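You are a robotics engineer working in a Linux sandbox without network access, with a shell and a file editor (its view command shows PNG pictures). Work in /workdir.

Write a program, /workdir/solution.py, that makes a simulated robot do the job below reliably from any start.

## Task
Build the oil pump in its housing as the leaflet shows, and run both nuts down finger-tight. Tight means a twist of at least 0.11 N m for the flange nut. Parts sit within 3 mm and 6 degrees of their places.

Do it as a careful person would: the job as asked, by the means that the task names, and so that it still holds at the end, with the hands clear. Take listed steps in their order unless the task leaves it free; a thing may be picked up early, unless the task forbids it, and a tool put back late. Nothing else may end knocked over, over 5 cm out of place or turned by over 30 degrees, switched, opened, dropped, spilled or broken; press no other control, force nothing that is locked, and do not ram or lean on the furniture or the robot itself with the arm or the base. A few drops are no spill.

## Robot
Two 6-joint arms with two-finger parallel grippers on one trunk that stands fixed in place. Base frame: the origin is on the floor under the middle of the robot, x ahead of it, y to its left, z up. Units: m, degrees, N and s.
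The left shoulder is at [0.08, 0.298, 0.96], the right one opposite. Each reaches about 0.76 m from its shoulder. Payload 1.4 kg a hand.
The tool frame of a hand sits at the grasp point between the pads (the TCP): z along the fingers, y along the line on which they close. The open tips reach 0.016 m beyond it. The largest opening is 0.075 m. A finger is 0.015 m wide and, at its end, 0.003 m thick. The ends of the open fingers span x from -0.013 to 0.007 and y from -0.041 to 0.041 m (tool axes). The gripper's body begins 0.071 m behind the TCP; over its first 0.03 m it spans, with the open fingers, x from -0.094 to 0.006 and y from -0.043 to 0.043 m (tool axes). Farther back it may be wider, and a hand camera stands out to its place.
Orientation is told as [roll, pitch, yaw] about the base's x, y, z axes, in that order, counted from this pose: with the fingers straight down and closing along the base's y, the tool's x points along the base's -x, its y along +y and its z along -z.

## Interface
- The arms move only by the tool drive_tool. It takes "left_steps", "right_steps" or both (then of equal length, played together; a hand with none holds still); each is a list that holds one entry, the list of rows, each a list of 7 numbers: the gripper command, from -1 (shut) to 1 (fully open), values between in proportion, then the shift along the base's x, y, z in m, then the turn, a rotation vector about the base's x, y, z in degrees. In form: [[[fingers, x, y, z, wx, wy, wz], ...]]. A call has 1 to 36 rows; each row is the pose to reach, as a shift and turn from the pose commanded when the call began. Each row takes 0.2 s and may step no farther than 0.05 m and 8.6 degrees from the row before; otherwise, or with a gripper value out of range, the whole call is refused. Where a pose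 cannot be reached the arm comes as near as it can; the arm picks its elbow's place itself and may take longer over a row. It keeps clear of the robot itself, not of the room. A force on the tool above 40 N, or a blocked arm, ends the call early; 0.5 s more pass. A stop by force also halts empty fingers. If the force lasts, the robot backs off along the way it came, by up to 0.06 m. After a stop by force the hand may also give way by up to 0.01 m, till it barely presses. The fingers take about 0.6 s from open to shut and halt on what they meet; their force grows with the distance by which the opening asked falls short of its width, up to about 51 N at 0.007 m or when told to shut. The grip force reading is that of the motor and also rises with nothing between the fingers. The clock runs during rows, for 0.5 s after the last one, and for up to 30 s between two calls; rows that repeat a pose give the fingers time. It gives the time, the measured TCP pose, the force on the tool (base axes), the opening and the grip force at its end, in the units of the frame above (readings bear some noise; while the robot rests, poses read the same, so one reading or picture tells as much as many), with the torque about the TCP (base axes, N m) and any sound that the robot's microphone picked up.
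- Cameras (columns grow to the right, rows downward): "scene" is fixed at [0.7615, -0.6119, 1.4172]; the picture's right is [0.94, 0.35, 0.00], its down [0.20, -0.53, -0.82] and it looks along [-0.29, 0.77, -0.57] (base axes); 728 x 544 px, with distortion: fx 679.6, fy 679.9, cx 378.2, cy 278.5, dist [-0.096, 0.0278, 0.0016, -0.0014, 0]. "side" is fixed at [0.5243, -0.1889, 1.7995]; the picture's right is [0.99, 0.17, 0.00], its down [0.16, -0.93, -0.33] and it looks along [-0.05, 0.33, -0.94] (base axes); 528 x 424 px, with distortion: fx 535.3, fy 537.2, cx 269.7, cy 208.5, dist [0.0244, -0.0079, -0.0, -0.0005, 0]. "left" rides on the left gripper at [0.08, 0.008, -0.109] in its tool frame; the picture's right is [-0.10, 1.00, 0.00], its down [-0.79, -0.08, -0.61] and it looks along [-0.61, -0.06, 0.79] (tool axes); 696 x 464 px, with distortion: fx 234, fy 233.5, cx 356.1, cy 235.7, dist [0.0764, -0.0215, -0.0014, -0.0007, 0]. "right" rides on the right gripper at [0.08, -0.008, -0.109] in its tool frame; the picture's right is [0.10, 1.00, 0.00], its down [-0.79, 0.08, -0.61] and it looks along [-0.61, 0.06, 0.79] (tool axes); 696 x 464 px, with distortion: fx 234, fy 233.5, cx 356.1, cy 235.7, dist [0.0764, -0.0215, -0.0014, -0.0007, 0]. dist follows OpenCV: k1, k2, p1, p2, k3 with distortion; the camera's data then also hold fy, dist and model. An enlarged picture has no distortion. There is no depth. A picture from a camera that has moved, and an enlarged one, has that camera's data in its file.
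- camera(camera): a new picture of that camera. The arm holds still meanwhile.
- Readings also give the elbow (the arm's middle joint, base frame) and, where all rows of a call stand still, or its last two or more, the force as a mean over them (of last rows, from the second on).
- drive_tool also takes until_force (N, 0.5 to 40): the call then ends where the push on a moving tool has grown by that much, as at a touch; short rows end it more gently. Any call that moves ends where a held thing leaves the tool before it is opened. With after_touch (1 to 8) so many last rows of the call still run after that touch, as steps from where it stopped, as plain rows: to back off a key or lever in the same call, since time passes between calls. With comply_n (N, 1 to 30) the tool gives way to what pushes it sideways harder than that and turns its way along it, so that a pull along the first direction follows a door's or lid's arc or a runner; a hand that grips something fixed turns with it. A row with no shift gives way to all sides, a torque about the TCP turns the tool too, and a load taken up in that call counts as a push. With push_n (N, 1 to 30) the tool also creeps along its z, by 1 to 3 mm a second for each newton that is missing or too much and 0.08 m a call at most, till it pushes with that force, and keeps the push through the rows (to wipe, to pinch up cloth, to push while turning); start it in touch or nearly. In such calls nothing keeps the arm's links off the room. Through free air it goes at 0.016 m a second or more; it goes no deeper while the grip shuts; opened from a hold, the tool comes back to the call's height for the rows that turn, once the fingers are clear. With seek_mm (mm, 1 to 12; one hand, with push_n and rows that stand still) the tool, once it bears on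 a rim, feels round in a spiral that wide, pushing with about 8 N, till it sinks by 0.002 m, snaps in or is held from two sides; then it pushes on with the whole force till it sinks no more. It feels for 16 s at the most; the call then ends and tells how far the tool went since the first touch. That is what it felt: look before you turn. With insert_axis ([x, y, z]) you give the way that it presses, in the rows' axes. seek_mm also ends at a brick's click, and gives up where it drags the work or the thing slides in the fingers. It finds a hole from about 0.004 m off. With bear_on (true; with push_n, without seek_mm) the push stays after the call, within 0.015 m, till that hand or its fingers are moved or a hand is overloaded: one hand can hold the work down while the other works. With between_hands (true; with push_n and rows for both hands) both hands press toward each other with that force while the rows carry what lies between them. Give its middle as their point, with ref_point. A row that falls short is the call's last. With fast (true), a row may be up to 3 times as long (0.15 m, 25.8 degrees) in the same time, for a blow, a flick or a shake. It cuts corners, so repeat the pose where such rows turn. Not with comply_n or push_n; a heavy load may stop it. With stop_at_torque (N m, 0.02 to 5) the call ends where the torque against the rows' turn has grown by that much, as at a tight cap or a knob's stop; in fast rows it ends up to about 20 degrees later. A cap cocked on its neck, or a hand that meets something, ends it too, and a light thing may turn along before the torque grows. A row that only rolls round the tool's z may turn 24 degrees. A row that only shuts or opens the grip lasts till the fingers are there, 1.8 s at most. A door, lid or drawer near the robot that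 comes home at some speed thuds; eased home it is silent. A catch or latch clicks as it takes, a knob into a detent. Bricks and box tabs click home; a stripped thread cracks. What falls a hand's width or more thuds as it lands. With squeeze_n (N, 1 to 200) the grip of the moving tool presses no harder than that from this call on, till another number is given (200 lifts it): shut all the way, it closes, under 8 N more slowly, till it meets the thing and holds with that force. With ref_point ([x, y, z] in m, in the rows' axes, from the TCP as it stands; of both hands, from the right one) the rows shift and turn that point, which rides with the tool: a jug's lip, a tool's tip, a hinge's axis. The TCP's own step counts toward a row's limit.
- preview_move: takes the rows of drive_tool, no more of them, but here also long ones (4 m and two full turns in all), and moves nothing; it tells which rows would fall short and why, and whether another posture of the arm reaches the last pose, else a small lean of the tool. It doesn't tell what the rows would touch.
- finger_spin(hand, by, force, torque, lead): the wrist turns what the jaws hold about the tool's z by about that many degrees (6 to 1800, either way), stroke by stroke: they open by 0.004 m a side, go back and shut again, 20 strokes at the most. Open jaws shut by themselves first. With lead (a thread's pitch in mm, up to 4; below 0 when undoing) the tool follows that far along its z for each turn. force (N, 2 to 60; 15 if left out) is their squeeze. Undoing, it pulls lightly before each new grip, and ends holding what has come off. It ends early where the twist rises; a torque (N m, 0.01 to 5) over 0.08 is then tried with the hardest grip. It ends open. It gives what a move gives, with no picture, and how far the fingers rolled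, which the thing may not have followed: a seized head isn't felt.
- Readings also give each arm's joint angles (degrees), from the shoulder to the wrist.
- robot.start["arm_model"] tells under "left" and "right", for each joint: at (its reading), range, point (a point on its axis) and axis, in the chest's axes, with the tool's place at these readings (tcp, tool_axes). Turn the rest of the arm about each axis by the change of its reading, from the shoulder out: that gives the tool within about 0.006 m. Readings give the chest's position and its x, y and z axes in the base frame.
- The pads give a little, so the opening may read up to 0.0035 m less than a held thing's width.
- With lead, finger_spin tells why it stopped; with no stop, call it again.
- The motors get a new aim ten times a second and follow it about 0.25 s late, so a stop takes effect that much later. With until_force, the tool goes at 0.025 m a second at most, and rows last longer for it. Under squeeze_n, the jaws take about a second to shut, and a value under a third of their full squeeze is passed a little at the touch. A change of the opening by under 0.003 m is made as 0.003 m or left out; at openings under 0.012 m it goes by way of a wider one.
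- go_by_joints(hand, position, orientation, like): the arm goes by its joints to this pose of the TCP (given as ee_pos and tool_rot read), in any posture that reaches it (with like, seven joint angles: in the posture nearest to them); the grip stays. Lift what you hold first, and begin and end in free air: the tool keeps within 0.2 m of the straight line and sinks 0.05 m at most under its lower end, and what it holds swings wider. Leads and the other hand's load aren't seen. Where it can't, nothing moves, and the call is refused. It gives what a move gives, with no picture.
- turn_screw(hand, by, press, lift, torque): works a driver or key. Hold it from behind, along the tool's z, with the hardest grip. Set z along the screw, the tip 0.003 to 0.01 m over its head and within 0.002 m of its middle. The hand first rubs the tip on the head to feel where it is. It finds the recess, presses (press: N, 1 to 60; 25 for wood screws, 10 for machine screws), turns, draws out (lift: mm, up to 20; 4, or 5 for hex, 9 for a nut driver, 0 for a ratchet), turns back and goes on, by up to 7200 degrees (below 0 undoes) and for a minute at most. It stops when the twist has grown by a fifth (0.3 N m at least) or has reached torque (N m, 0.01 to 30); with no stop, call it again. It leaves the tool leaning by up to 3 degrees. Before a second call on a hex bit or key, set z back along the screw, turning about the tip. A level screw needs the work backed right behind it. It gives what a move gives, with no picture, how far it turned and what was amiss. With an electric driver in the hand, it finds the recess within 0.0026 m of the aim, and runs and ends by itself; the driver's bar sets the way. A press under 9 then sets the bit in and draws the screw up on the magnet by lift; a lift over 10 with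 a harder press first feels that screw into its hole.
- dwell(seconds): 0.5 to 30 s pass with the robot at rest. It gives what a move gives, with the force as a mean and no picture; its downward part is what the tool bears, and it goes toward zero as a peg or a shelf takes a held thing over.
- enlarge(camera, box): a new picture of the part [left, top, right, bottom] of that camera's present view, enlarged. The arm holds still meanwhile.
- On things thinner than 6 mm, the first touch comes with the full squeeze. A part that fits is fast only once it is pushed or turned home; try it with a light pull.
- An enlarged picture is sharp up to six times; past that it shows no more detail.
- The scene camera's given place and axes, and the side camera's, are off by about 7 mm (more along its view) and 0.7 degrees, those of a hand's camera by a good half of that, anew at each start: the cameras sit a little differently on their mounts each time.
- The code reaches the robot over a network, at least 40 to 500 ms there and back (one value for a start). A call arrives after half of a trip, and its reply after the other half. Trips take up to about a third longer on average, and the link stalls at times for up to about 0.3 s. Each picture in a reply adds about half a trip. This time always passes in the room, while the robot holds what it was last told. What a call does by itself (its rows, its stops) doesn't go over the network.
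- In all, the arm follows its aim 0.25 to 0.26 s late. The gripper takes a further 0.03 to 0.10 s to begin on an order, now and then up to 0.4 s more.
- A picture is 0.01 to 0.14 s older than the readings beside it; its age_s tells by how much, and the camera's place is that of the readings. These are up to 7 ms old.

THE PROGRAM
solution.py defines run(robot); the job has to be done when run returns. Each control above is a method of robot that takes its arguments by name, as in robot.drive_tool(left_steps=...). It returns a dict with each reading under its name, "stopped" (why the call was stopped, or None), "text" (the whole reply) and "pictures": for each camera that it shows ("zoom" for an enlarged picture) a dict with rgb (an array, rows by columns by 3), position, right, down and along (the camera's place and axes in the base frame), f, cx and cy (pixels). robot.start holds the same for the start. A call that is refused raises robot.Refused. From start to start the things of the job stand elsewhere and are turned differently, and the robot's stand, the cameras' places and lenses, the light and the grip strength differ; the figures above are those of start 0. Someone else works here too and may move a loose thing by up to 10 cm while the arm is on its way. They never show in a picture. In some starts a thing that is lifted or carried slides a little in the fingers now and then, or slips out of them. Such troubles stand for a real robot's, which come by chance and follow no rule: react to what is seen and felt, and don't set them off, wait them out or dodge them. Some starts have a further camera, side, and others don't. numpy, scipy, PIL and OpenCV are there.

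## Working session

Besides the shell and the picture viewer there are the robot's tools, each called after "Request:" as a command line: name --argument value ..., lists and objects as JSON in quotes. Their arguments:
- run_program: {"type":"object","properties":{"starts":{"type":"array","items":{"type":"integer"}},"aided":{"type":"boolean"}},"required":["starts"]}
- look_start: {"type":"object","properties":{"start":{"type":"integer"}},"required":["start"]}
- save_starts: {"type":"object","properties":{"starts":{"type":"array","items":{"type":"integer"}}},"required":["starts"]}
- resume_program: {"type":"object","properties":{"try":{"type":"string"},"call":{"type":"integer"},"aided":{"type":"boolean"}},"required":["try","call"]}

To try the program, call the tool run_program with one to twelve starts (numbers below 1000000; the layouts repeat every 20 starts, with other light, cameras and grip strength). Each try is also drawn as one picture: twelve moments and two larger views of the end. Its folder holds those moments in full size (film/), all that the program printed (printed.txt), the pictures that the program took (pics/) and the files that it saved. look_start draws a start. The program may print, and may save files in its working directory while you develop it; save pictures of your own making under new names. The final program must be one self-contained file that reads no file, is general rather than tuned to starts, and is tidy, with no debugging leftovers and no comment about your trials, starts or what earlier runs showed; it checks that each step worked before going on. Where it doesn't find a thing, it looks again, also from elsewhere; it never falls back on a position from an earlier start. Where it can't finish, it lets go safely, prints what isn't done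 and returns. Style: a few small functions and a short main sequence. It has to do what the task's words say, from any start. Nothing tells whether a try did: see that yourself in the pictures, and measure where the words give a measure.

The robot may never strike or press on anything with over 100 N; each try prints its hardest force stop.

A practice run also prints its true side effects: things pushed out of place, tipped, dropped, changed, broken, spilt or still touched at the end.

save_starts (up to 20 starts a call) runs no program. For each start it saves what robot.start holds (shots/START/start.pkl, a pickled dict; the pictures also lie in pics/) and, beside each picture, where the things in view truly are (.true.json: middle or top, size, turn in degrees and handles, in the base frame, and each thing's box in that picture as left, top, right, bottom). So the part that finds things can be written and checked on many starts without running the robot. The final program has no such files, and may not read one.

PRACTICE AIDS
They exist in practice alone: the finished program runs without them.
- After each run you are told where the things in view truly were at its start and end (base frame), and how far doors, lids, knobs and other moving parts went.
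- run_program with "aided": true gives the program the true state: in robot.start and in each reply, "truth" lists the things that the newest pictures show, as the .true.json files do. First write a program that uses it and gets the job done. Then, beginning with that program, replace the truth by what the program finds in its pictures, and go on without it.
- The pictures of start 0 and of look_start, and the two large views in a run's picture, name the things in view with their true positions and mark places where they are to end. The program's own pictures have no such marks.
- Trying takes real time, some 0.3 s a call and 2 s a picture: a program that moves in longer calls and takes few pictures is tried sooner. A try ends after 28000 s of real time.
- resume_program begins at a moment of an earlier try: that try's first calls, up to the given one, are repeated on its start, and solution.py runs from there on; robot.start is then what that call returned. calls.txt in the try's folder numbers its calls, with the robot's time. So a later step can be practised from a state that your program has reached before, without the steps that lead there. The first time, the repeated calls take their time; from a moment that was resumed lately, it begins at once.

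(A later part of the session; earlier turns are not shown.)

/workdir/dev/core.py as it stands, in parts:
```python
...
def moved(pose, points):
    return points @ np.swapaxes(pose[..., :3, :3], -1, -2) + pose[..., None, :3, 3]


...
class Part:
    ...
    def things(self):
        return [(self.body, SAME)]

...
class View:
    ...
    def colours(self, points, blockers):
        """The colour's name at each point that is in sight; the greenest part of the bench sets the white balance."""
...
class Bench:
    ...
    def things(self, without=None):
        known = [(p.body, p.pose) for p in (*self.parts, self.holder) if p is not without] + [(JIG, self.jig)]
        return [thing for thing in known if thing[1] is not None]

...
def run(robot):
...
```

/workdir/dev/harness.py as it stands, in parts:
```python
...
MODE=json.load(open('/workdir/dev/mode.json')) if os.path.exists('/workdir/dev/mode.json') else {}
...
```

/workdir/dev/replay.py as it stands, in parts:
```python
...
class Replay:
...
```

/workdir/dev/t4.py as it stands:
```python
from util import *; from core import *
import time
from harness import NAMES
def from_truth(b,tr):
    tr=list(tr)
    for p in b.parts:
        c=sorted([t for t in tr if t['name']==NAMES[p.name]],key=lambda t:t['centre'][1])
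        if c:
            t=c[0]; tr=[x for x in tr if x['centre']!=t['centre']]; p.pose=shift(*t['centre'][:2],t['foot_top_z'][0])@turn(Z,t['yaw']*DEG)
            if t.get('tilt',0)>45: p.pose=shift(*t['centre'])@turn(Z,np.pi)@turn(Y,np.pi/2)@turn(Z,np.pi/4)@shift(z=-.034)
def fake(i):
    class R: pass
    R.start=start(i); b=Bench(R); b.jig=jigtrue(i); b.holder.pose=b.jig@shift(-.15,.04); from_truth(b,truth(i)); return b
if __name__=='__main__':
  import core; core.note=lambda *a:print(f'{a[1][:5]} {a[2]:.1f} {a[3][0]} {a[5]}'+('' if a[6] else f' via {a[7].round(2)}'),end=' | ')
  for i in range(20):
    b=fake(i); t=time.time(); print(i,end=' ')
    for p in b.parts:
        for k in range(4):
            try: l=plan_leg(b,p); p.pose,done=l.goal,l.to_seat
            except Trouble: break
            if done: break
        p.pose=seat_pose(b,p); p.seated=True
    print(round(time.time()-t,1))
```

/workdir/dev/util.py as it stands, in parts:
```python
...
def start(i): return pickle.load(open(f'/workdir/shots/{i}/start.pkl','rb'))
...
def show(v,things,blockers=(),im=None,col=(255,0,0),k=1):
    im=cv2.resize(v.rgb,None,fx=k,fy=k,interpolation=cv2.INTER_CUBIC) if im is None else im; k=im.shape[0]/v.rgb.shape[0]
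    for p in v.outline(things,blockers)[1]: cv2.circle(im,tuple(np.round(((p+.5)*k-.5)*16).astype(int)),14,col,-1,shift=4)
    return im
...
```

```bash
cd /workdir; cat src/d_arm.py
```

```text
# ---------------------------------------------------------------- the arms

DOWN = turn(Y, np.pi)
JOINT_AXES = (Z, Y, Y, Y, X, Z)
LINKS = np.array([(0.02, 0, 0), (0, 0, 0.264), (0.245, 0, 0.06), (0, 0, -0.074), (0, 0, 0), (-0.044, 0, -0.1663)])
MASSES = np.array([0, 1.47, 0.98, 0.47, 0.4, 0.7])
MASS_CENTRES = np.array([(0, 0, 0), (0, 0, 0.13), (0.12, 0, 0.054), (0, 0, -0.05), (0, 0, -0.04), (0, 0, -0.08)])
JOINT_RANGE = np.array([[-140, -80, -56, -170, -80, -112], [140, 110, 78, -6, 80, 112]]) * DEG
FRICTION = np.array([0.4, 1.65, 1.0, 0.92, 0.78, 0.67]) * DEG
PLAY = np.array([0.11, 0, 0, 0.03, 0.05, 0.04]) * DEG
OPEN = 75 * MM
FINGER = np.array([(16, 5.4, -3, 3.2), (-12, 6.6, -29, 7.3), (-56, 8.5, -70, 23)])  # z, front, back, thickness


def chain(joints):
    """The frames of the six joints and of the tool, in the arm's own base frame."""
    pose, frames = SAME, []
    for i, axis in enumerate(JOINT_AXES):
        frames.append(pose @ turn(axis, joints[..., i]))
        pose = frames[-1] @ shift(*LINKS[i])
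    return np.array(frames + [pose @ DOWN])


def solve_joints(pose):
    """The joint angles for one or many tool poses; out of reach, the elbow comes out straight."""
    flange = pose @ DOWN
    wrist = (flange @ shift(*-LINKS[5]))[..., :3, 3]
    swing = np.arctan2(wrist[..., Y], wrist[..., X])
    rest = turn(Z, -swing) @ flange
    pitch = np.arctan2(rest[..., 0, 2], rest[..., 2, 2])
    out = np.hypot(wrist[..., X], wrist[..., Y]) - LINKS[0, X] - LINKS[3, Z] * np.sin(pitch)
    up = wrist[..., Z] - LINKS[3, Z] * np.cos(pitch)
    a, b = norm(LINKS[1]), norm(LINKS[2])
    bend = np.arccos(np.clip((out ** 2 + up ** 2 - a * a - b * b) / (2 * a * b), -1, 1))
    shoulder = np.arctan2(out, up) - np.arctan2(b * np.sin(bend), a + b * np.cos(bend))
    elbow = bend - np.arctan2(LINKS[2, X], LINKS[2, Z])
    return np.stack([swing, shoulder, elbow, pitch - shoulder - elbow, -np.arcsin(np.clip(rest[..., 1, 2], -1, 1)),
                     np.arctan2(rest[..., 1, 0], rest[..., 1, 1])], -1)


def joint_room(joints):
    """How far the joints are inside their working range."""
    return np.minimum(joints - JOINT_RANGE[0], JOINT_RANGE[1] - joints).min(-1)


def gravity_load(joints):
    frames = chain(joints)
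    centres = [moved(frame, centre[None])[..., 0, :] for frame, centre in zip(frames, MASS_CENTRES)]
    levers = [sum(MASSES[k] * (centres[k] - frames[j][..., :3, 3]) for k in range(j, 6)) for j in range(6)]
    return np.stack([(np.cross(lever, [0, 0, -9.81]) * frame[..., :3, axis]).sum(-1)
                     for lever, frame, axis in zip(levers, frames, JOINT_AXES)], -1)


def hand_corners(width):
    """The convex pieces of a hand in its tool frame: four of the fingers, rail, motor and camera."""
    half = width / MM / 2
    pieces = [np.array([(x, side * y, z) for z, front, back, thick in FINGER[i:i + 2]
                        for y in (half, half + thick) for x in (front, back)])
              for i in (0, 1) for side in (1, -1)]
    return pieces + [box((-94, 8), (-52, 52), (-85, -56)), box((-76, -12), (-32, 32), (-270, -85)),
                     box((72, 104), (-25, 25), (-136, -104))]


def hand_blocks(width):
    """The pieces of a hand, a little enlarged, as things that block a view."""
    return [(Block(c + 0.5 * np.sign(c - c.mean(0))), SAME) for c in hand_corners(width)]


def hand_skin(width):
    """Points all over a hand, densest at the fingertips."""
    skin, densities = [], 2 * [(9, 2, 5)] + 2 * [(6, 2, 6)] + [(7, 7, 2), (3, 3, 7), (4, 4, 4)]
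    for corners, counts in zip(hand_corners(width), densities):
        shares = box(*(np.linspace(0, 1, n) for n in counts))[:, None]
        skin.append(np.where(box((0, 1), (0, 1), (0, 1)), shares, 1 - shares).prod(-1) @ corners)
    return np.vstack(skin) * MM


OPEN_HAND = hand_skin(OPEN)


def finger_edges(width):
    """The edges of the fingers that their own hand's camera sees against the bench."""
    corners = np.array([(8.1, 19.1, -44.3), (6.7, 7.3, -12.3), (5.6, 3.85, 11.7), (5.4, 3.2, 15.7), (5.4, 0.3, 15.7),
                        (-2.9, 0.2, 15.7), (-14.1, 0.06, 3.7), (-23.4, 0.54, -6.3), (-38.2, 1.64, -22.3)])
    fingers = [(corners + (0, width / MM / 2, 0)) * (1, side, 1) for side in (1, -1)]
    return Wire(*[line for f in fingers for line in zip(f, f[1:], (20, 14, 3, 4, 5, 10, 7, 10))])


def pose_path(start, end, step):
    """Poses on the straight way between two poses, about `step` apart, without the first."""
    way = gap(start, end)
    count = int(max(norm(way[:3]), 0.2 * norm(way[3:])) / step) + 1
    return np.array([shift(*start[:3, 3]) @ twist(way * t) @ shift(*-start[:3, 3]) @ start
                     for t in np.linspace(0, 1, count + 1)[1:]])


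class Calibration:
    """Where a hand and its camera truly are, fitted to all the camera's sightings of the jig.

    Six unknowns each for the camera's mount, the arm's base, the joints' offsets, their sag under
    load and their play. A state is the motors' angles and where the joints are in their play (-1 to 1).
    """
    DOUBT = np.r_[[0.004] * 3, [0.007] * 3, 0.02, 0.02, 0.008, 0.01, 0.01, 0.02, [0.035] * 6,
                  1e-6, 0.004, 0.004, 0.02, 0.02, 1e-6, 0.55 * PLAY + 1e-6]
    SLACK = 0.06 * DEG

    def __init__(self, base, mount):
        self.told = base, mount
        self.expected = np.vstack([np.zeros((4, 6)), PLAY])
        self.errors = self.expected.copy()
        self.prior = np.diag(self.DOUBT ** -2.0)
        self.cov = inv(self.prior)
        self.sightings, self.rest = [], np.zeros(6)

    @property
    def mount(self):
        return twist(self.errors[0]) @ self.told[1]

    @property
    def base(self):
        return self.told[0] @ twist(self.errors[1])

    @property
    def play(self):
        return self.errors[4]

    def fitted_joints(self, state):
        joints = state[0] + self.errors[2]
        return joints + self.errors[3] * gravity_load(joints) + self.play * state[1]

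    def nearby(self, angles):
        """What the fit left unexplained at the last sighting still holds near that posture."""
        last = self.sightings[-1][0][0] if self.sightings else 0
        return self.rest * np.exp(-norm(angles - last, axis=-1, keepdims=True) / (30 * DEG))

    def frames(self, state):
        return self.base @ chain(self.fitted_joints(state) + self.nearby(state[0]))

    def angles_for(self, pose):
        joints = solve_joints(inv(self.base) @ pose)
        angles = joints - self.errors[3] * gravity_load(joints - self.errors[3] * gravity_load(joints)) - self.errors[2]
        return angles - self.nearby(angles)

    def camera_and_rates(self, state):
        """The fitted camera pose, and its twist for each unknown."""
        joints = self.fitted_joints(state)
        frames = chain(joints)
        back = inv(frames[6] @ self.mount)
        by_joint = np.stack([adjoint(back @ frame)[:, 3 + axis] for frame, axis in zip(frames, JOINT_AXES)], 1)
        rates = adjoint(inv(self.mount)), adjoint(back), by_joint, by_joint * gravity_load(joints), by_joint * state[1]
        return self.base @ inv(back), np.hstack(rates)

    def camera_cov(self, state):
        rates = self.camera_and_rates(state)[1]
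        return rates @ self.cov @ rates.T + rates[:, 12:18] @ rates[:, 12:18].T * self.SLACK ** 2

    def set_mount(self, mount, cov):
        self.errors[0] = self.expected[0] = untwist(mount @ inv(self.told[1]))
        self.prior[:6, :6] = inv(cov + spread(0.3, 0.3, 0.1, 0.1)) + np.diag(self.DOUBT[:6] ** -2.0)

    def add(self, state, camera, cov):
        """Refits all unknowns with a new sighting, which replaces those from much the same state."""
        self.sightings = [(old, *seen) for old, *seen in self.sightings
                          if norm(old[0] - state[0]) > 8 * DEG or old[1][0] * state[1][0] < 0]
        self.sightings.append((state, camera, cov))
        for _ in range(3):
            stiffness, pull = self.prior.copy(), self.prior @ (self.expected - self.errors).ravel()
            for state, camera, cov in self.sightings:
                fitted, rates = self.camera_and_rates(state)
                slack = rates[:, 12:18] * self.SLACK
                weight, miss = inv(cov + slack @ slack.T), untwist(inv(fitted) @ camera)
                stiffness += rates.T @ weight @ rates
                pull += rates.T @ weight @ miss
            self.cov = inv(stiffness)
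            self.errors += (self.cov @ pull).reshape(5, 6)
        self.rest = self.SLACK * slack.T @ weight @ (miss - rates @ self.cov @ pull)


class Arm:
    """One arm. Its joints stick until the command leads them by their friction, so every move adds that lead."""

    def __init__(self, robot, name):
        self.robot, self.name, self.sign = robot, name, 1 if name == 'left' else -1
        self.shoulder = shift(0.06, 0.3 * self.sign, 0.96)
        self.lead = np.array([-FRICTION, FRICTION])
        self.way, self.trail, self.opening, self.aim_known = np.zeros(6), np.zeros(6), OPEN, False
        self.part = self.hold = self.origin = None  # what it carries, how, and from where
        self.motors = self.aim = self.read_motors(robot.start)
        self.lens = View(robot.start['pictures'][name])
        self.model = Calibration(self.shoulder, inv(self.nominal(self.motors)) @ self.lens.pose)
        self.read(robot.start)

    def nominal(self, angles):
        return self.shoulder @ chain(angles)[6]

    def read_motors(self, reply):
        """The joint readings, sharpened by the finer reading of the tool's position."""
        signs = [-self.sign, 1, 1, 1, self.sign, self.sign]
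        motors = (np.delete(reply[f'{self.name}_joint angles'], 2) - [0, 0, 90, 90, 90, 0]) * signs * DEG
        places = self.nominal(motors + 1e-5 * np.eye(7, 6))[:, :3, 3]
        rates, miss = (places[:6] - places[6]) / 1e-5, reply[f'{self.name}_ee_pos'] - places[6]
        return motors + rates @ np.linalg.solve(rates.T @ rates + 0.01 * np.eye(3), miss)

    def read(self, reply):
        motors = self.read_motors(reply)
        self.trail = np.clip(self.trail + (self.motors - motors) / np.maximum(self.model.play, 0.03 * DEG), -1, 1)
        self.reply, self.motors, self.width = reply, motors, reply[f'{self.name}_gripper_width']

    @property
    def state(self):
        return self.motors, self.trail

    @property
    def angles(self):
        return self.motors + self.model.play * self.trail

    @property
    def tool(self):
        return self.model.frames(self.state)[6]

    @property
    def camera(self):
        return self.tool @ self.model.mount

    @property
    def camera_cov(self):
        return self.model.camera_cov(self.state)

    @property
    def carried(self):
        """The pose of the part in the hand."""
        return self.tool @ self.hold

    @property
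    def holds(self):
        return self.part is not None and self.width > 5 * MM and self.reply[f'{self.name}_grip_force'] > 5

    def correct(self, camera, cov):
        self.model.add(self.state, camera, cov)

    def skeleton(self, angles):
        """Points along the links and on the hand."""
        frames = self.model.frames((angles, 0))
        return np.vstack([*np.linspace(frames[:-1, :3, 3], frames[1:, :3, 3], 6), moved(frames[6], OPEN_HAND[::8])])

    def take_over(self):
        """Makes the commanded pose known, by commanding the pose that the arm is in."""
        self.aim, self.aim_known, pose = self.motors, True, self.nominal(self.motors)
        angles = Rotation.from_matrix((pose @ DOWN)[:3, :3]).as_euler('xyz', degrees=True)
        self.read(self.robot.go_by_joints(hand=self.name, position=pose[:3, 3].tolist(),
                                          orientation=angles.tolist(), like=self.reply[f'{self.name}_joint angles']))

    def send(self, aims, **options):
        """Plays joint aims as rows; True if they ended at a torque that was asked for."""
        rows = [self.aim]
        for aim in aims:
            step = gap(self.nominal(rows[-1]), self.nominal(aim))
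            count = int(max(norm(step[:3]) / 0.047, norm(step[3:]) / (8.2 * DEG))) + 1
            rows += list(np.linspace(rows[-1], aim, count + 1)[1:])
        for chunk in np.array_split(rows[1:], (len(rows) + 34) // 36):
            shifts = [gap(self.nominal(self.aim), pose) / [1, 1, 1, DEG, DEG, DEG] for pose in self.nominal(chunk)]
            steps = np.insert(shifts, 0, 2 * self.opening / OPEN - 1, axis=1).tolist()
            self.read(self.robot.drive_tool(**{f'{self.name}_steps': [steps]}, **options))
            stopped = self.reply['stopped']
            self.aim = self.motors if stopped else chunk[-1]
            self.aim_known &= not stopped and 'out of reach' not in self.reply['text']
            if stopped and 'torque grew' in stopped:
                return True
            if stopped:
                raise Trouble(stopped)
        return False

    def leads(self, way):
        return self.lead.mean(0) + way * ((self.lead[1] - self.lead[0]) / 2 + self.model.play)

    def resting(self, angles):
        """An aim that moves nothing but keeps the play taken up."""
        return angles + self.leads(self.way * [0.6, 0, 0, 0.3, 0.45, 0.4])

    def follow(self, path, free=True, **options):
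        """Leads the joints along a path of angles. A free move also teaches the friction."""
        if not self.aim_known:
            self.take_over()
        steps = np.diff([self.angles, *path], axis=0)
        ways = np.clip(steps / (0.02 * DEG), -1, 1)
        self.way = np.where(abs(ways[-1]) == 1, ways[-1], self.way)
        aims = path + self.leads(ways) + np.clip(steps, -0.5 * DEG, 0.5 * DEG) * [0.4, -0.15, -0.15, 0.1, 0.4, 0.25]
        stopped = self.send([*aims, aims[-1], aims[-1], self.resting(path[-1])], **options)
        if free:
            note('lag', abs(path[-1] - self.angles).max() / DEG)  # DEV
            if abs(path[-1] - self.angles).max() > 4 * DEG:
                self.send([self.angles])
                self.aim_known = False
                raise Trouble(f'the {self.name} arm is held up')
            learnt = 0.5 * np.clip(path[-1] - self.angles, -0.4 * DEG, 0.4 * DEG)
            self.lead += learnt * [ways[-1] == -1, ways[-1] == 1]
            self.lead = np.clip(self.lead, [-1.8 * FRICTION, 0.1 * FRICTION], [-0.1 * FRICTION, 1.8 * FRICTION])
        return stopped

    def glide(self, pose, step=4 * MM, free=True):
        path = self.model.angles_for(pose_path(self.tool, pose, step))
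        self.follow(path + self.angles - self.model.angles_for(self.tool), free)

    def nudge(self, goal, point, tolerance):
        """One small step of a frame in the hand toward a goal, by as few joints as pay off."""
        frames = self.model.frames(self.state)
        here = frames[6] @ point
        axes = frames[range(6), :3, JOINT_AXES]
        rates = np.c_[np.cross(axes, here[:3, 3] - frames[:6, :3, 3]), axes].T / tolerance[:, None]
        miss, scatter = gap(here, goal) / tolerance, np.array([0.06, 0.15, 0.2, 0.1, 0.06, 0.08]) * DEG
        options = []
        for used in box((0, 1), (0, 1), (0, 1))[np.indices((8, 8)).reshape(2, -1).T[1:]].reshape(-1, 6):
            step = np.linalg.lstsq(rates * used, miss, rcond=None)[0]
            options.append((30 * np.sum((miss - rates @ step) ** 4) + norm(rates * used * scatter) ** 2, step))
        self.follow(np.array([self.angles + min(options, key=lambda o: o[0])[1]]))

    def settle(self, goal, point=SAME, across=0.7, up=0.8, tilt=0.8):
        """Nudges a frame in the hand to a goal; the tolerance (mm, degrees) widens the longer it takes.

        A hand that stays far off is touching something, and is left there.
        """
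        tolerance, far_off = np.sqrt(np.diag(spread(across, up, tilt, tilt))), 0
        for count in range(16):
            miss = gap(self.tool @ point, goal)
            far_off = far_off + 1 if norm(miss[:3]) > 8 * MM else 0
            if abs(miss / tolerance).max() < 1 + (count / 10) ** 3 or far_off == 3:
                break
            self.nudge(goal, point, tolerance)

    def set_jaws(self, opening):
        self.opening = float(np.clip(opening, 0, OPEN))
        self.send([self.resting(self.angles)] * 3)
```

```bash
cd /workdir; cat dev/lg; ls runs/032_start634 | head -30; grep -nE "vote|Setback|ways|AT |bearing scene" runs/032_start634/printed.txt | head -120; ls runs/032_start634/*.txt
```

```text
#!/bin/bash
grep -vE "${4:-vote|spots|AT }" /workdir/runs/$1/log.txt | awk -F'[][ ]' -v a=$2 -v b=$3 '$2>=a && $2<=b' | cut -c1-150
calls.pkl
calls.txt
film
film.png
log.txt
pics
printed.txt
snap
solution.py
2:Setback: something has been moved
3:Setback: something has been moved
4:Setback: something has been moved
5:Setback: something has been moved
6:Setback: something has been moved
7:Setback: something has been moved
8:Setback: something has been moved
9:Setback: something has been moved
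10:Setback: something has been moved
11:Setback: something has been moved
12:Setback: something has been moved
13:Setback: something has been moved
14:Setback: something has been moved
runs/032_start634/calls.txt
runs/032_start634/log.txt
runs/032_start634/printed.txt
```

```bash
cd /workdir; cat dev/harness.py
```

```text
import pickle,time,numpy as np,sys,traceback
np.set_printoptions(precision=2,suppress=True,linewidth=200)
class Log:
    def __init__(s,robot):
        s.r=robot; s.start=robot.start; s.Refused=robot.Refused; s.f=open('log.txt','w',buffering=1); s.rec=open('calls.pkl','wb'); s.n=0; s.truth=robot.start.get('truth',[]); s.t=0
        pickle.dump(('start',{},s.strip(robot.start)),s.rec); CUR[0]=s
    def strip(s,r): return {**r,'pictures':{c:{k:v for k,v in p.items() if k!='rgb'} for c,p in r.get('pictures',{}).items()}}
    def say(s,*a): print(f'[{s.n} {s.t:.0f}]',*a,file=s.f)
    def __getattr__(s,name):
        def call(**k):
            s.n+=1
            try: r=getattr(s.r,name)(**k)
            except s.Refused as e:
                s.say('REFUSED',name,e); pickle.dump((name,k,str(e)),s.rec); raise
            s.t=r.get('time',s.t); pickle.dump((name,k,s.strip(r)),s.rec); s.rec.flush()
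            if r.get('truth'): s.truth=r['truth']
            odd=[l for l in r['text'].split('\n') if not l.startswith(('time:','left_','right_','chest ','left joints','right joints'))]
            if (r.get('stopped') or odd) and name not in('camera','enlarge'): s.say('TEXT',name,r.get('stopped'),odd)
            return r
        return call
def mmdeg(g): return g/np.r_[[1e-3]*3,[np.pi/180]*3]
CUR=[None]
def fmt(x):
    if isinstance(x,np.ndarray) and x.shape==(6,): return mmdeg(x)
    if isinstance(x,float): return round(float(x),4)
    return x
def note(*a):
    (CUR[0].say if CUR[0] else print)(*map(fmt,a))
def snap(tag,views,things,blockers=()):
    import os,cv2; from util import show
    if not CUR[0] or not views: return
    os.makedirs('snap',exist_ok=True)
    ims=[cv2.resize(show(v,things,list(blockers)),(696,464)) for v in views]
    ims=[i[::-1,::-1] if v.size[0]==696 else i for i,v in zip(ims,views)]
    cv2.imwrite(f'snap/{CUR[0].n:04d}_{tag.replace(" ","_")}.jpg',np.hstack(ims)[...,::-1])
NAMES={'outer rotor':'outer rotor','inner rotor':'inner rotor','plunger':'relief plunger','spring':'relief spring','cover':'pump cover','first nut':'flange nut','second nut':'flange nut'}
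def audit(b):
    for p in b.loose:
        if p.pose is None: note('  AT',p.name,None); continue
        T=np.linalg.inv(b.jig)@p.pose; c=T@[*((p.body.low+p.body.high)/2e3),1]
        note('  AT',p.name,(c[:3]*1e3).round(1).tolist(),round(np.degrees(np.arctan2(T[1,0],T[0,0])),1),round(np.degrees(np.arccos(min(T[2,2],1))),1))

import json,os
class Clumsy:
    """Recovery practice: hides the side camera and opens the fingers during a carry."""
    def __init__(s,robot,mode):
        s.r=robot; s.Refused=robot.Refused; s.mode=mode
        s.rng=np.random.default_rng(int(abs(sum(robot.start['left_ee_pos']))*1e4)+mode.get('seed',0))
        s.start=dict(robot.start); s.left=dict(mode.get('drops',{}))
        if s.rng.random()<mode.get('noside',0):
            s.start['pictures']={k:v for k,v in robot.start['pictures'].items() if k!='side'}; print('(practice: side camera hidden)')
    def __getattr__(s,name): return getattr(s.r,name)
    def drive_tool(s,**k):
        key=[x for x in k if x.endswith('_steps')][0]; rows=k[key][0]; part=PLAN[0]
        if rows[0][0]==-1 and max(r[3] for r in rows)>0.02 and s.left.get(part,0)>0 and len(rows)>8 and s.rng.random()<s.mode.get('p',1):
            s.left[part]-=1; n=int(s.rng.integers(2,8)); rows=[list(r) for r in rows[:n+2]]
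            for r in rows[n-1:]: r[0]=0.8 if part=='outer rotor' else 0.1 if part=='cover' else -0.35
            s.r.drive_tool(**{key:[rows]}); r=s.r.drive_tool(**{key:[[[-1,0,0,0,0,0,0]]*2]})

            return {**r,'stopped':'practice drop: '+part}
        return s.r.drive_tool(**k)
PLAN=[None]
MODE=json.load(open('/workdir/dev/mode.json')) if os.path.exists('/workdir/dev/mode.json') else {}
_note,_Log=note,Log
def note(*a):
    if a[0]=='plan': PLAN[0]=a[1]
    _note(*a)
def Log(robot): return _Log(Clumsy(robot,MODE) if MODE else robot)
def trim(steps): return steps[:MODE.get('steps',99)]
```

```bash
cd /workdir; grep -nE "vote|TROUBLE|ways|AT |bearing scene|plan|DONE" runs/032_start634/log.txt | sed -n 1,140p | cut -c1-150; ls runs/032_start634/snap | head -80
```

```text
3:[2 0] ways [0.9648148148148148, 0.7549909255898367]
4:[2 0] DONE find the housing
25:[20 40] DONE calibrate the left arm
44:[34 74] DONE calibrate the right arm
47:[37 81] bearing scene 0.0464 [ 3.6   7.56 -5.7  -0.06  0.04 -0.14]
66:[50 81]   AT outer rotor [41.7, 121.6, 9.9] 123.9 0.2
67:[50 81]   AT inner rotor [-182.8, -45.4, 12.5] 2.3 90.3
68:[50 81]   AT plunger [-226.9, 45.0, 10.2] 89.2 0.1
69:[50 81]   AT spring None
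70:[50 81]   AT cover [-73.0, -103.0, 12.2] 165.8 0.3
71:[50 81]   AT first nut [200.2, 9.3, 5.5] 98.6 0.2
72:[50 81]   AT second nut [268.0, -110.7, 5.5] 111.8 0.3
73:[50 81]   AT holder [-150.9, 40.1, 8.2] 90.0 0.3
78:[55 102] bearing scene 0.9648 [ -7.26 -20.57  14.59   0.61  -0.33  -0.75]
81:[58 102] vote outer rotor 0.798
82:[58 102] vote inner rotor 0.6667
83:[58 102] vote plunger 0.0
84:[58 102] vote cover 0.6114
85:[58 102] vote first nut 0.6667
86:[58 102] vote second nut 0.5553
87:[58 102] vote holder 0.718
90:[60 102]   AT outer rotor [41.7, 121.6, 9.9] 123.9 0.2
91:[60 102]   AT inner rotor [-182.8, -45.4, 12.5] 2.3 90.3
92:[60 102]   AT plunger [-226.9, 45.0, 10.2] 89.2 0.1
93:[60 102]   AT spring [-57.3, 152.1, 10.9] 93.4 0.2
94:[60 102]   AT cover [-73.0, -103.0, 12.2] 165.8 0.3
95:[60 102]   AT first nut [200.2, 9.3, 5.5] 98.6 0.2
96:[60 102]   AT second nut [268.0, -110.7, 5.5] 111.8 0.3
97:[60 102]   AT holder [-150.9, 40.1, 8.2] 90.0 0.3
102:[64 116] plan outer rotor 3.913 right 0 42 True [ 0.53 -0.    0.78]
106:[68 125] vote outer rotor 0.7713
107:[68 125] vote inner rotor 0.6667
108:[68 125] vote plunger 0.6897
109:[68 125] vote spring 0.3663
110:[68 125] vote cover 0.6667
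111:[68 125] vote first nut 0.6667
112:[68 125] vote second nut 0.5484
113:[68 125] vote holder 0.5668
237:[178 296] DONE fit the outer rotor
242:[183 304] vote inner rotor 0.4467
243:[183 304] vote plunger 0.2429
244:[183 304] vote spring 0.719
245:[183 304] vote cover 0.6667
246:[183 304] vote first nut 0.8
247:[183 304] vote second nut 0.6667
248:[183 304] vote holder 0.2769
249:[183 304]   AT inner rotor [-182.8, -45.4, 12.5] 2.3 90.3
250:[183 304]   AT plunger [-226.9, 45.0, 10.2] 89.2 0.1
251:[183 304]   AT spring [-57.3, 152.1, 10.9] 93.4 0.2
252:[183 304]   AT cover [-73.0, -103.0, 12.2] 165.8 0.3
253:[183 304]   AT first nut [200.2, 9.3, 5.5] 98.6 0.2
254:[183 304]   AT second nut [268.0, -110.7, 5.5] 111.8 0.3
255:[183 304]   AT holder [-150.9, 40.1, 8.2] 90.0 0.3
256:[183 304] plan inner rotor 26.2795 right 138 -42 True [ 0.53 -0.01  0.76]
257:[183 304] plan inner rotor 17.5333 left 138 -42 False [0.36 0.2  0.74]
261:[187 316] vote inner rotor 0.4333
262:[187 316] vote plunger 0.2452
263:[187 316] vote spring 0.5319
264:[187 316] vote cover 0.5719
265:[187 316] vote first nut 0.6667
266:[187 316] vote second nut 0.0
267:[187 316] vote holder 0.1313
291:[212 363] vote plunger 0.1476
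292:[212 363] vote spring 0.7159
293:[212 363] vote cover 0.6667
294:[212 363] vote first nut 0.7968
295:[212 363] vote second nut 0.6667
296:[212 363] vote holder 0.2277
302:[216 363]   AT inner rotor [-205.3, -162.7, 34.7] 118.7 0.3
303:[216 363]   AT plunger [-226.9, 45.0, 10.2] 89.2 0.1
304:[216 363]   AT spring [-57.3, 152.1, 10.9] 93.4 0.2
305:[216 363]   AT cover [-73.0, -103.0, 12.2] 165.8 0.3
306:[216 363]   AT first nut [200.2, 9.3, 5.5] 98.6 0.2
307:[216 363]   AT second nut [268.0, -110.7, 5.5] 111.8 0.3
308:[216 363]   AT holder [-150.9, 40.1, 8.2] 90.0 0.3
309:[216 363] plan inner rotor 1.4312 right 30 36 True [ 0.53 -0.01  0.76]
313:[220 377] vote inner rotor 0.6742
314:[220 377] vote plunger 0.3905
315:[220 377] vote spring 0.6593
316:[220 377] vote cover 0.6667
317:[220 377] vote first nut 0.6559
318:[220 377] vote second nut 0.5054
319:[220 377] vote holder 0.7356
364:[259 445] DONE fit the inner rotor
369:[264 453] vote plunger 0.2619
370:[264 453] vote spring 0.1695
371:[264 453] vote cover 0.6667
372:[264 453] vote first nut 0.8
373:[264 453] vote second nut 0.6667
374:[264 453] vote holder 0.2357
375:[264 453]   AT plunger [-226.9, 45.0, 10.2] 89.2 0.1
376:[264 453]   AT spring [-57.3, 152.1, 10.9] 93.4 0.2
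377:[264 453]   AT cover [-73.0, -103.0, 12.2] 165.8 0.3
378:[264 453]   AT first nut [200.2, 9.3, 5.5] 98.6 0.2
379:[264 453]   AT second nut [268.0, -110.7, 5.5] 111.8 0.3
380:[264 453]   AT holder [-150.9, 40.1, 8.2] 90.0 0.3
381:[264 453] plan plunger 2.2545 left 348 30 True [0.55 0.04 0.78]
385:[268 462] vote plunger -0.6429
386:[268 462] vote spring 0.0791
387:[268 462] vote cover 0.0
388:[268 462] vote first nut 0.6667
389:[268 462] vote second nut 0.0
390:[268 462] vote holder 0.0918
391:[268 462] TROUBLE something has been moved
396:[273 471] vote spring 0.1821
397:[273 471] vote cover 0.6667
398:[273 471] vote first nut 0.7968
399:[273 471] vote second nut 0.6667
400:[273 471] vote holder 0.2636
403:[274 471]   AT plunger [-180.4, -36.1, 10.2] 89.4 0.1
404:[274 471]   AT spring [-57.3, 152.1, 10.9] 93.4 0.2
405:[274 471]   AT cover [-73.0, -103.0, 12.2] 165.8 0.3
406:[274 471]   AT first nut [200.2, 9.3, 5.5] 98.6 0.2
407:[274 471]   AT second nut [268.0, -110.7, 5.5] 111.8 0.3
408:[274 471]   AT holder [-150.9, 40.1, 8.2] 90.0 0.3
409:[274 471] plan plunger 2.1945 left 342 30 True [0.55 0.04 0.78]
413:[278 481] vote plunger 0.2984
414:[278 481] vote spring -0.3736
415:[278 481] vote cover 0.6659
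416:[278 481] vote first nut 0.6484
417:[278 481] vote second nut 0.0
418:[278 481] vote holder 0.0066
419:[278 481] TROUBLE something has been moved
424:[283 490] vote plunger 0.2413
425:[283 490] vote cover 0.6667
426:[283 490] vote first nut 0.8
427:[283 490] vote second nut 0.6667
428:[283 490] vote holder 0.2242
431:[285 490]   AT plunger [-180.4, -36.1, 10.2] 89.4 0.1
432:[285 490]   AT spring None
433:[285 490]   AT cover [-73.0, -103.0, 12.2] 165.8 0.3
434:[285 490]   AT first nut [200.2, 9.3, 5.5] 98.6 0.2
435:[285 490]   AT second nut [268.0, -110.7, 5.5] 111.8 0.3
436:[285 490]   AT holder [-150.9, 40.1, 8.2] 90.0 0.3
443:[292 503] vote plunger 0.6667
444:[292 503] vote cover 0.5898
445:[292 503] vote first nut 0.6828
446:[292 503] vote second nut 0.5853
447:[292 503] vote holder 0.6584
450:[294 503]   AT plunger [-180.4, -36.1, 10.2] 89.4 0.1
0001_recognise_107.jpg
0037_nobearing.jpg
0041_recognise_38.jpg
0043_recognise_28.jpg
0043_recognise_40.jpg
0043_recognise_64.jpg
0044_recognise_40.jpg
0044_recognise_64.jpg
0045_recognise_40.jpg
0047_recognise_12.jpg
0048_recognise_10.jpg
0048_recognise_12.jpg
0049_recognise_10.jpg
0050_recognise_10.jpg
0050_survey.jpg
0060_recognise_12.jpg
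0060_survey.jpg
0069_refit_outer_rotor.jpg
0073_refit_outer_rotor.jpg
0085_refit_outer_rotor.jpg
0100_refit_outer_rotor.jpg
0117_refit_outer_rotor.jpg
0135_refit_outer_rotor.jpg
0152_refit_outer_rotor.jpg
0169_refit_outer_rotor.jpg
0178_refit_outer_rotor.jpg
0183_survey.jpg
0188_refit_inner_rotor.jpg
0192_refit_inner_rotor.jpg
0200_refit_inner_rotor.jpg
0213_recognise_40.jpg
0214_recognise_40.jpg
0215_recognise_40.jpg
0216_recognise_40.jpg
0216_survey.jpg
0220_nobearing.jpg
0221_refit_inner_rotor.jpg
0225_refit_inner_rotor.jpg
0236_refit_inner_rotor.jpg
0246_refit_inner_rotor.jpg
0259_refit_inner_rotor.jpg
0264_survey.jpg
0274_recognise_12.jpg
0274_survey.jpg
0285_recognise_12.jpg
0285_survey.jpg
0294_recognise_12.jpg
0294_survey.jpg
0309_recognise_12.jpg
0309_survey.jpg
0318_recognise_12.jpg
0318_survey.jpg
0327_refit_plunger.jpg
0330_refit_plunger.jpg
0338_refit_plunger.jpg
0345_refit_plunger.jpg
0354_refit_plunger.jpg
0359_survey.jpg
0370_recognise_38.jpg
0370_survey.jpg
0381_recognise_38.jpg
0381_survey.jpg
0392_recognise_38.jpg
0392_survey.jpg
0403_recognise_38.jpg
0403_survey.jpg
0414_recognise_38.jpg
0416_recognise_12.jpg
0416_survey.jpg
0425_recognise_12.jpg
0425_survey.jpg
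0440_recognise_38.jpg
0440_survey.jpg
0451_recognise_38.jpg
0451_survey.jpg
0462_recognise_38.jpg
0462_survey.jpg
0473_recognise_38.jpg
0473_survey.jpg
```

```bash
cd /workdir; grep -nE "TROUBLE|ways|AT spring|bearing scene|plan|DONE|recognise 1[0-3] " runs/032_start9/log.txt | sed -n 1,70p | cut -c1-170
```

```text
3:[2 0] ways [0.9555984555984556, 0.7293906810035843]
4:[2 0] DONE find the housing
25:[20 45] DONE calibrate the left arm
44:[34 79] DONE calibrate the right arm
47:[37 86] bearing scene 0.9144 [-2.17 -3.25  2.62  0.54 -0.54 -0.1 ]
60:[49 86] recognise 12 [0.45, 0.8] [[623.0, 82.0, 746.0], [617.0, 94.0, 746.0]]
62:[51 86] recognise 10 [0.4, 0.35] [[483.0, 23.0, 740.0], [474.0, 38.0, 740.0]]
63:[51 86] recognise 12 [0.92, 0.95] [[476.0, 35.0, 740.0], [474.0, 37.0, 740.0]]
64:[53 86] recognise 10 [0.97, 0.96] [[513.0, 10.0, 740.0], [513.0, 8.0, 740.0]]
65:[55 86] recognise 10 [0.96, 0.97] [[428.0, -273.0, 740.0], [427.0, -272.0, 740.0]]
69:[55 86]   AT spring [-227.2, 84.8, 6.3] -125.8 90.2
74:[55 86] plan outer rotor 1.2547 right 36 24 True [ 0.54 -0.12  0.78]
124:[90 162] DONE fit the outer rotor
138:[95 170]   AT spring [-227.2, 84.8, 6.3] -125.8 90.2
143:[95 170] plan inner rotor 0.5615 right 294 24 True [ 0.54 -0.13  0.76]
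211:[148 267] DONE fit the inner rotor
223:[153 275]   AT spring [-227.2, 84.8, 6.3] -125.8 90.2
228:[153 275] plan plunger 1.4894 right 42 30 True [ 0.56 -0.08  0.78]
291:[203 365] DONE fit the plunger
301:[208 373]   AT spring [-227.2, 84.8, 6.3] -125.8 90.2
306:[208 373] plan spring inf left 0 -90 True [ 0.56 -0.08  0.78]
307:[208 373] plan spring inf left 0 -90 True [ 0.56 -0.08  0.78]
308:[208 373] plan spring inf left 0 -90 True [ 0.56 -0.08  0.78]
309:[208 373] plan spring inf left 0 -90 True [ 0.56 -0.08  0.78]
310:[208 373] TROUBLE the spring cannot be gripped where it is
318:[213 373] recognise 12 [0.44, 0.8] [[623.0, 81.0, 746.0], [617.0, 94.0, 746.0]]
319:[213 373]   AT spring [-227.2, 84.8, 6.3] -125.9 90.2
324:[213 373] plan spring inf left 0 -90 True [ 0.56 -0.08  0.78]
325:[213 373] plan spring inf left 0 -90 True [ 0.56 -0.08  0.78]
326:[213 373] plan spring inf left 0 -90 True [ 0.56 -0.08  0.78]
327:[213 373] plan spring inf left 0 -90 True [ 0.56 -0.08  0.78]
328:[213 373] TROUBLE the spring cannot be gripped where it is
336:[218 373] recognise 12 [0.43, 0.78] [[608.0, 82.0, 746.0], [617.0, 94.0, 746.0]]
337:[218 373]   AT spring [-226.7, 84.3, 6.3] -125.9 90.2
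342:[218 373] plan spring inf left 0 -90 True [ 0.56 -0.08  0.78]
343:[218 373] plan spring inf left 0 -90 True [ 0.56 -0.08  0.78]
344:[218 373] plan spring inf left 0 -90 True [ 0.56 -0.08  0.78]
345:[218 373] plan spring inf left 0 -90 True [ 0.56 -0.08  0.78]
346:[218 373] TROUBLE the spring cannot be gripped where it is
354:[223 373] recognise 12 [0.42, 0.79] [[608.0, 82.0, 746.0], [617.0, 94.0, 746.0]]
355:[223 373]   AT spring [-226.9, 84.4, 6.3] -125.9 90.2
360:[223 373] plan spring inf left 0 -90 True [ 0.56 -0.08  0.78]
361:[223 373] plan spring inf left 0 -90 True [ 0.56 -0.08  0.78]
362:[223 373] plan spring inf left 0 -90 True [ 0.56 -0.08  0.78]
363:[223 373] plan spring inf left 0 -90 True [ 0.56 -0.08  0.78]
364:[223 373] TROUBLE the spring cannot be gripped where it is
372:[228 373] recognise 12 [0.43, 0.82] [[608.0, 82.0, 746.0], [617.0, 94.0, 746.0]]
373:[228 373]   AT spring [-227.0, 84.5, 6.3] -126.0 90.2
378:[228 373] plan spring inf left 0 -90 True [ 0.56 -0.08  0.78]
379:[228 373] plan spring inf left 0 -90 True [ 0.56 -0.08  0.78]
380:[228 373] plan spring inf left 0 -90 True [ 0.56 -0.08  0.78]
381:[228 373] plan spring inf left 0 -90 True [ 0.56 -0.08  0.78]
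382:[228 373] TROUBLE the spring cannot be gripped where it is
390:[233 373] recognise 12 [0.42, 0.81] [[608.0, 82.0, 746.0], [617.0, 94.0, 746.0]]
391:[233 373]   AT spring [-227.0, 84.5, 6.3] -125.9 90.2
396:[233 373] plan spring inf left 0 -90 True [ 0.56 -0.08  0.78]
397:[233 373] plan spring inf left 0 -90 True [ 0.56 -0.08  0.78]
398:[233 373] plan spring inf left 0 -90 True [ 0.56 -0.08  0.78]
399:[233 373] plan spring inf left 0 -90 True [ 0.56 -0.08  0.78]
400:[233 373] TROUBLE the spring cannot be gripped where it is
408:[238 373] recognise 12 [0.42, 0.79] [[608.0, 82.0, 746.0], [617.0, 94.0, 746.0]]
409:[238 373]   AT spring [-226.9, 84.4, 6.3] -125.9 90.2
414:[238 373] plan spring inf left 0 -90 True [ 0.56 -0.08  0.78]
415:[238 373] plan spring inf left 0 -90 True [ 0.56 -0.08  0.78]
416:[238 373] plan spring inf left 0 -90 True [ 0.56 -0.08  0.78]
417:[238 373] plan spring inf left 0 -90 True [ 0.56 -0.08  0.78]
418:[238 373] TROUBLE the spring cannot be gripped where it is
426:[243 373] recognise 12 [0.43, 0.8] [[608.0, 82.0, 746.0], [617.0, 94.0, 746.0]]
427:[243 373]   AT spring [-226.8, 84.4, 6.3] -125.9 90.2
432:[243 373] plan spring inf left 0 -90 True [ 0.56 -0.08  0.78]
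```

```bash
cd /workdir; ls runs/032_start9/snap | head -30; python - <<'E'
import cv2,numpy as np
a=cv2.imread('runs/032_start9/snap/0049_recognise_12.jpg'); b=cv2.imread('runs/032_start9/snap/0055_survey.jpg')
b=cv2.resize(b,(a.shape[1],int(b.shape[0]*a.shape[1]/b.shape[1])))
cv2.imwrite('view/a.png',np.vstack([a,b]))
E
ls runs/032_start634/pics | sed -n 1,5p; ls runs/032_start634/pics | grep -E "^(27[6-8]|36[0-4])"; grep -nE "vote.* -|TROUBLE" runs/032_start634/log.txt
```

```text
0001_recognise_107.jpg
0042_recognise_38.jpg
0044_recognise_28.jpg
0044_recognise_40.jpg
0044_recognise_64.jpg
0045_recognise_40.jpg
0045_recognise_64.jpg
0047_recognise_40.jpg
0049_recognise_12.jpg
0051_recognise_10.jpg
0051_recognise_12.jpg
0053_recognise_10.jpg
0055_recognise_10.jpg
0055_survey.jpg
0060_refit_outer_rotor.jpg
0063_refit_outer_rotor.jpg
0071_refit_outer_rotor.jpg
0080_refit_outer_rotor.jpg
0083_refit_outer_rotor.jpg
0090_refit_outer_rotor.jpg
0095_survey.jpg
0100_refit_inner_rotor.jpg
0104_refit_inner_rotor.jpg
0114_refit_inner_rotor.jpg
0126_refit_inner_rotor.jpg
0135_refit_inner_rotor.jpg
0148_refit_inner_rotor.jpg
0153_survey.jpg
0158_refit_plunger.jpg
0162_refit_plunger.jpg
000_left.json
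000_left.png
000_right.json
000_right.png
000_scene.json
364_left.json
364_left.png
385:[268 462] vote plunger -0.6429
391:[268 462] TROUBLE something has been moved
414:[278 481] vote spring -0.3736
419:[278 481] TROUBLE something has been moved
465:[302 524] vote spring -0.4176
469:[302 524] vote holder -0.0318
470:[302 524] TROUBLE something has been moved
573:[363 638] vote spring -0.0264
577:[363 638] vote holder -0.1817
578:[363 638] TROUBLE something has been moved
602:[374 660] vote holder -0.2747
603:[374 660] TROUBLE something has been moved
628:[385 683] vote holder -0.412
629:[385 683] TROUBLE something has been moved
654:[396 706] vote holder -0.2961
655:[396 706] TROUBLE something has been moved
676:[407 729] vote spring -0.0615
680:[407 729] vote holder -0.4063
681:[407 729] TROUBLE something has been moved
728:[433 777] vote holder -0.1617
729:[433 777] TROUBLE something has been moved
754:[444 800] vote holder -0.3247
755:[444 800] TROUBLE something has been moved
780:[455 823] vote holder -0.2074
781:[455 823] TROUBLE something has been moved
806:[466 846] vote holder -0.3219
807:[466 846] TROUBLE something has been moved
832:[477 869] vote holder -0.1288
833:[477 869] TROUBLE something has been moved
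```

View /workdir/view/a.png

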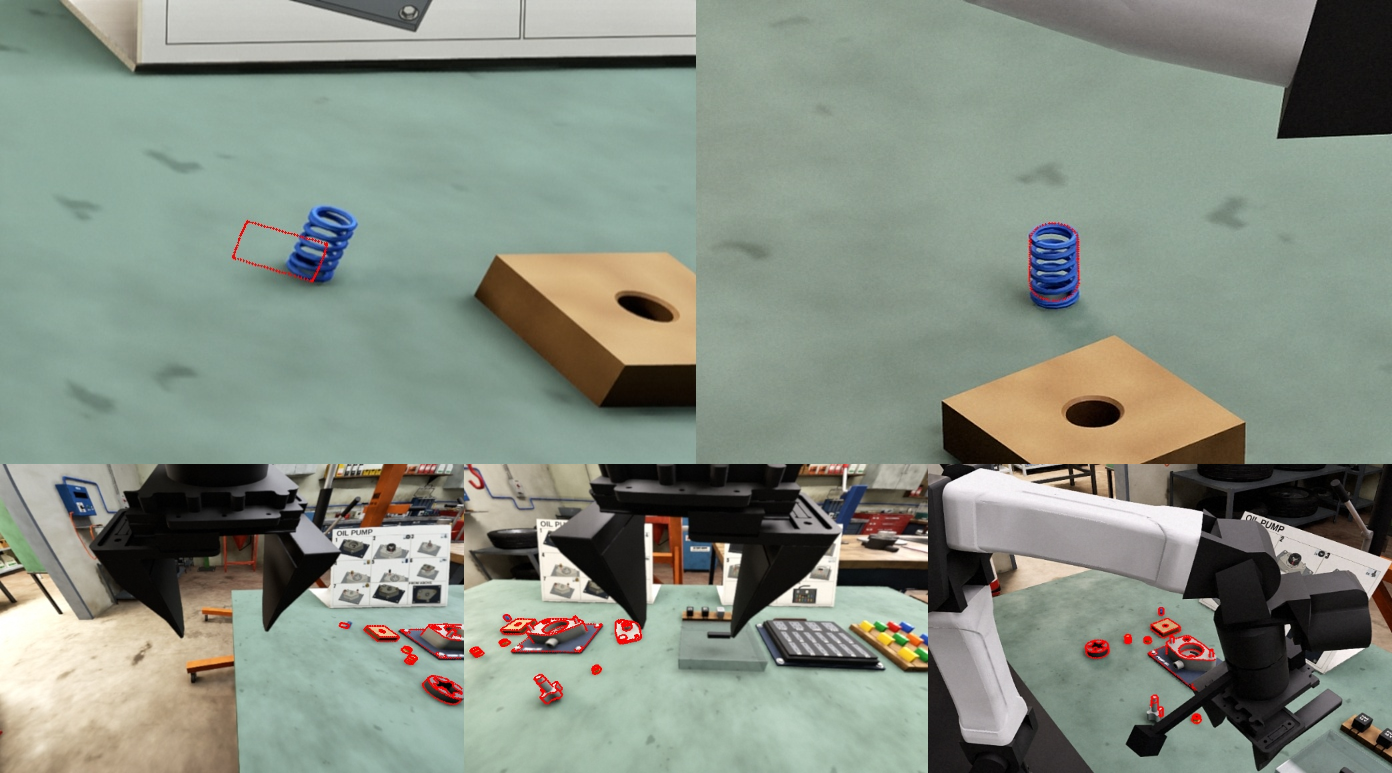

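```bash
cd /workdir; cat dev/replay.py; cat dev/smoke.py | head -80; ls runs/032_start634/pics | wc -l; ls runs/032_start634/pics | tr '\n' ' ' | cut -c1-1500; sed -n 360,366p runs/032_start634/calls.txt | cut -c1-120
```

```text
from t4 import *
import core,harness
class End(Exception): pass
def calls(run):
    f=open(f'/workdir/runs/{run}/calls.pkl','rb'); C=[]
    try:
        while 1: C.append(pickle.load(f))
    except EOFError: return C
class Replay:
    class Refused(Exception): pass
    def __init__(s,run,stop=1e9):
        s.C=calls(run); R=f'/workdir/runs/{run}/pics/'; s.n=0; s.stop=stop
        pics=sorted([f for f in glob.glob(R+'*.png') if '/000_' not in f],key=lambda f:int(f.split('/')[-1].split('_')[0])); s.pics=dict(zip([i for i,c in enumerate(s.C) if c[0] in('camera','enlarge')],pics))
        s.start=s.C[0][2]
        for c,p in s.start['pictures'].items(): p['rgb']=np.array(Image.open(R+f'000_{c}.png').convert('RGB'))
    def reply(s,n):
        r=s.C[n][2]
        return {**r,'pictures':{c:{**p,'rgb':np.array(Image.open(s.pics[n]).convert('RGB'))} for c,p in r['pictures'].items()}}
    def __getattr__(s,name):
        def call(**k):
            s.n+=1
            if s.n>s.stop or s.n>=len(s.C) or s.C[s.n][0]!=name: raise End(s.n)
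            return s.reply(s.n)
        return call
from t4 import *
import core,sys
def send(s,aims,**o):
    for a in aims: m=np.clip(s.motors,a-FRICTION,a+FRICTION); s.trail=np.clip(s.trail+(s.motors-m)/np.maximum(PLAY,1e-4),-1,1); s.motors=m
    s.aim=aims[-1]; s.width=max(s.opening,(CUR[0].width-1)*MM); s.reply[s.name+'_torque']=[0,0,.5]; s.reply[s.name+"_grip_force"]=50
    return bool(o) and CUR[0].pose[2,3]<.7918
Arm.send=send; Arm.take_over=lambda s:0
Bench.refit=lambda *a,**k:True; Bench.take_bearing=lambda *a:True; core.forget_moved=lambda *a:False
CUR=[pump_parts()[0]]
def sv(b,p):
    CUR[0]=p
    if p.pose is None: p.pose=p.goal
core.survey=sv; sd=core.set_down
def sd2(b,a,g): a.part.goal=g; sd(b,a,g)
core.set_down=sd2
core.note=lambda *a:print(*map(__import__('harness').fmt,a)) if a[0] in sys.argv[2:] else 0
b=fake(int(sys.argv[1])); R=b.robot; R.camera=lambda camera:R.start; R.enlarge=lambda camera,box:dict(pictures=dict(zoom=R.start['pictures'][camera])); R.Refused=KeyboardInterrupt
for p in b.parts: persist(b,bring,p)
for p in b.parts[-2:]: persist(b,run_down,p)
402
000_left.json 000_left.png 000_right.json 000_right.png 000_scene.json 000_scene.png 000_side.json 000_side.png 001_scene.json 001_scene.png 002_zoom.json 002_zoom.png 014_zoom.json 014_zoom.png 015_left.json 015_left.png 018_left.json 018_left.png 020_left.json 020_left.png 023_left.json 023_left.png 026_left.json 026_left.png 033_zoom.json 033_zoom.png 034_right.json 034_right.png 036_right.json 036_right.png 039_right.json 039_right.png 042_right.json 042_right.png 045_right.json 045_right.png 049_zoom.json 049_zoom.png 050_left.json 050_left.png 051_right.json 051_right.png 052_zoom.json 052_zoom.png 053_zoom.json 053_zoom.png 054_zoom.json 054_zoom.png 055_zoom.json 055_zoom.png 056_zoom.json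 056_zoom.png 058_zoom.json 058_zoom.png 059_zoom.json 059_zoom.png 060_zoom.json 060_zoom.png 061_zoom.json 061_zoom.png 062_zoom.json 062_zoom.png 063_zoom.json 063_zoom.png 070_zoom.json 070_zoom.png 071_left.json 071_left.png 073_right.json 073_right.png 074_scene.json 074_scene.png 075_zoom.json 075_zoom.png 076_zoom.json 076_zoom.png 086_right.json 086_right.png 087_scene.json 087_scene.png 088_zoom.json 088_zoom.png 092_zoom.json 092_zoom.png 106_zoom.json 106_zoom.png 107_zoom.json 107_zoom.png 124_zoom.json 124_zoom.png 125_zoom.json 125_zoom.png 143_zoom.json 143_zoom.png 144_zoom.json 144_zoom.png 163_zoom.json 163_zoom.png 164_zoom.json 164_zoom.png 182_zoom.json 182_zoom.png 183_zoom.json 183_zoom.png 200_zoom.json 200_zoom.png 201_zoom.json 201_zoom.png 211_zoom.json 21
360 630.1 s go_by_joints
361 637.8 s drive_tool
362 637.9 s camera
363 638.2 s camera
364 646.3 s drive_tool
365 647.6 s drive_tool
366 647.8 s camera
```

```bash
cd /workdir/dev; cat > /tmp/v.py <<'E'
from replay import *
import harness
from util import show
harness.MODE.clear()
R=Replay('032_start634',stop=385)
R.start['pictures'].pop('side')
fm=core.forget_moved; out=[]
def f(b,views):
    if R.n in (278,385):
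        ims=[]
        for v in views:
            ims.append(cv2.resize(show(v,b.things(),[]),(696,464)))
        out.append(np.hstack(ims))
        for p in b.loose:
            if p.pose is None: continue
            c=moved(p.pose,0.7*p.body.skin+0.3*p.body.middle)
            print(R.n,p.name,[dict(zip(*[x.tolist() for x in np.unique(v.colours(c,b.things(p)),return_counts=True)])) for v in views])
    return fm(b,views)
core.forget_moved=f; core.note=lambda *a:0; core.snap=lambda *a,**k:0; core.audit=lambda *a:0; core.Log=lambda r:r
try: core.run(R)
except End as e: print('end',e)
Image.fromarray(np.vstack(out)).save('/workdir/view/a.png')
E
PYTHONPATH=.:$PYTHONPATH python /tmp/v.py
```

```text
Traceback (most recent call last):
  File "/tmp/v.py", line 6, in <module>
    R.start['pictures'].pop('side')
    ~~~~~~~~~~~~~~~~~~~~~~~^^^^^^^^
KeyError: 'side'
```

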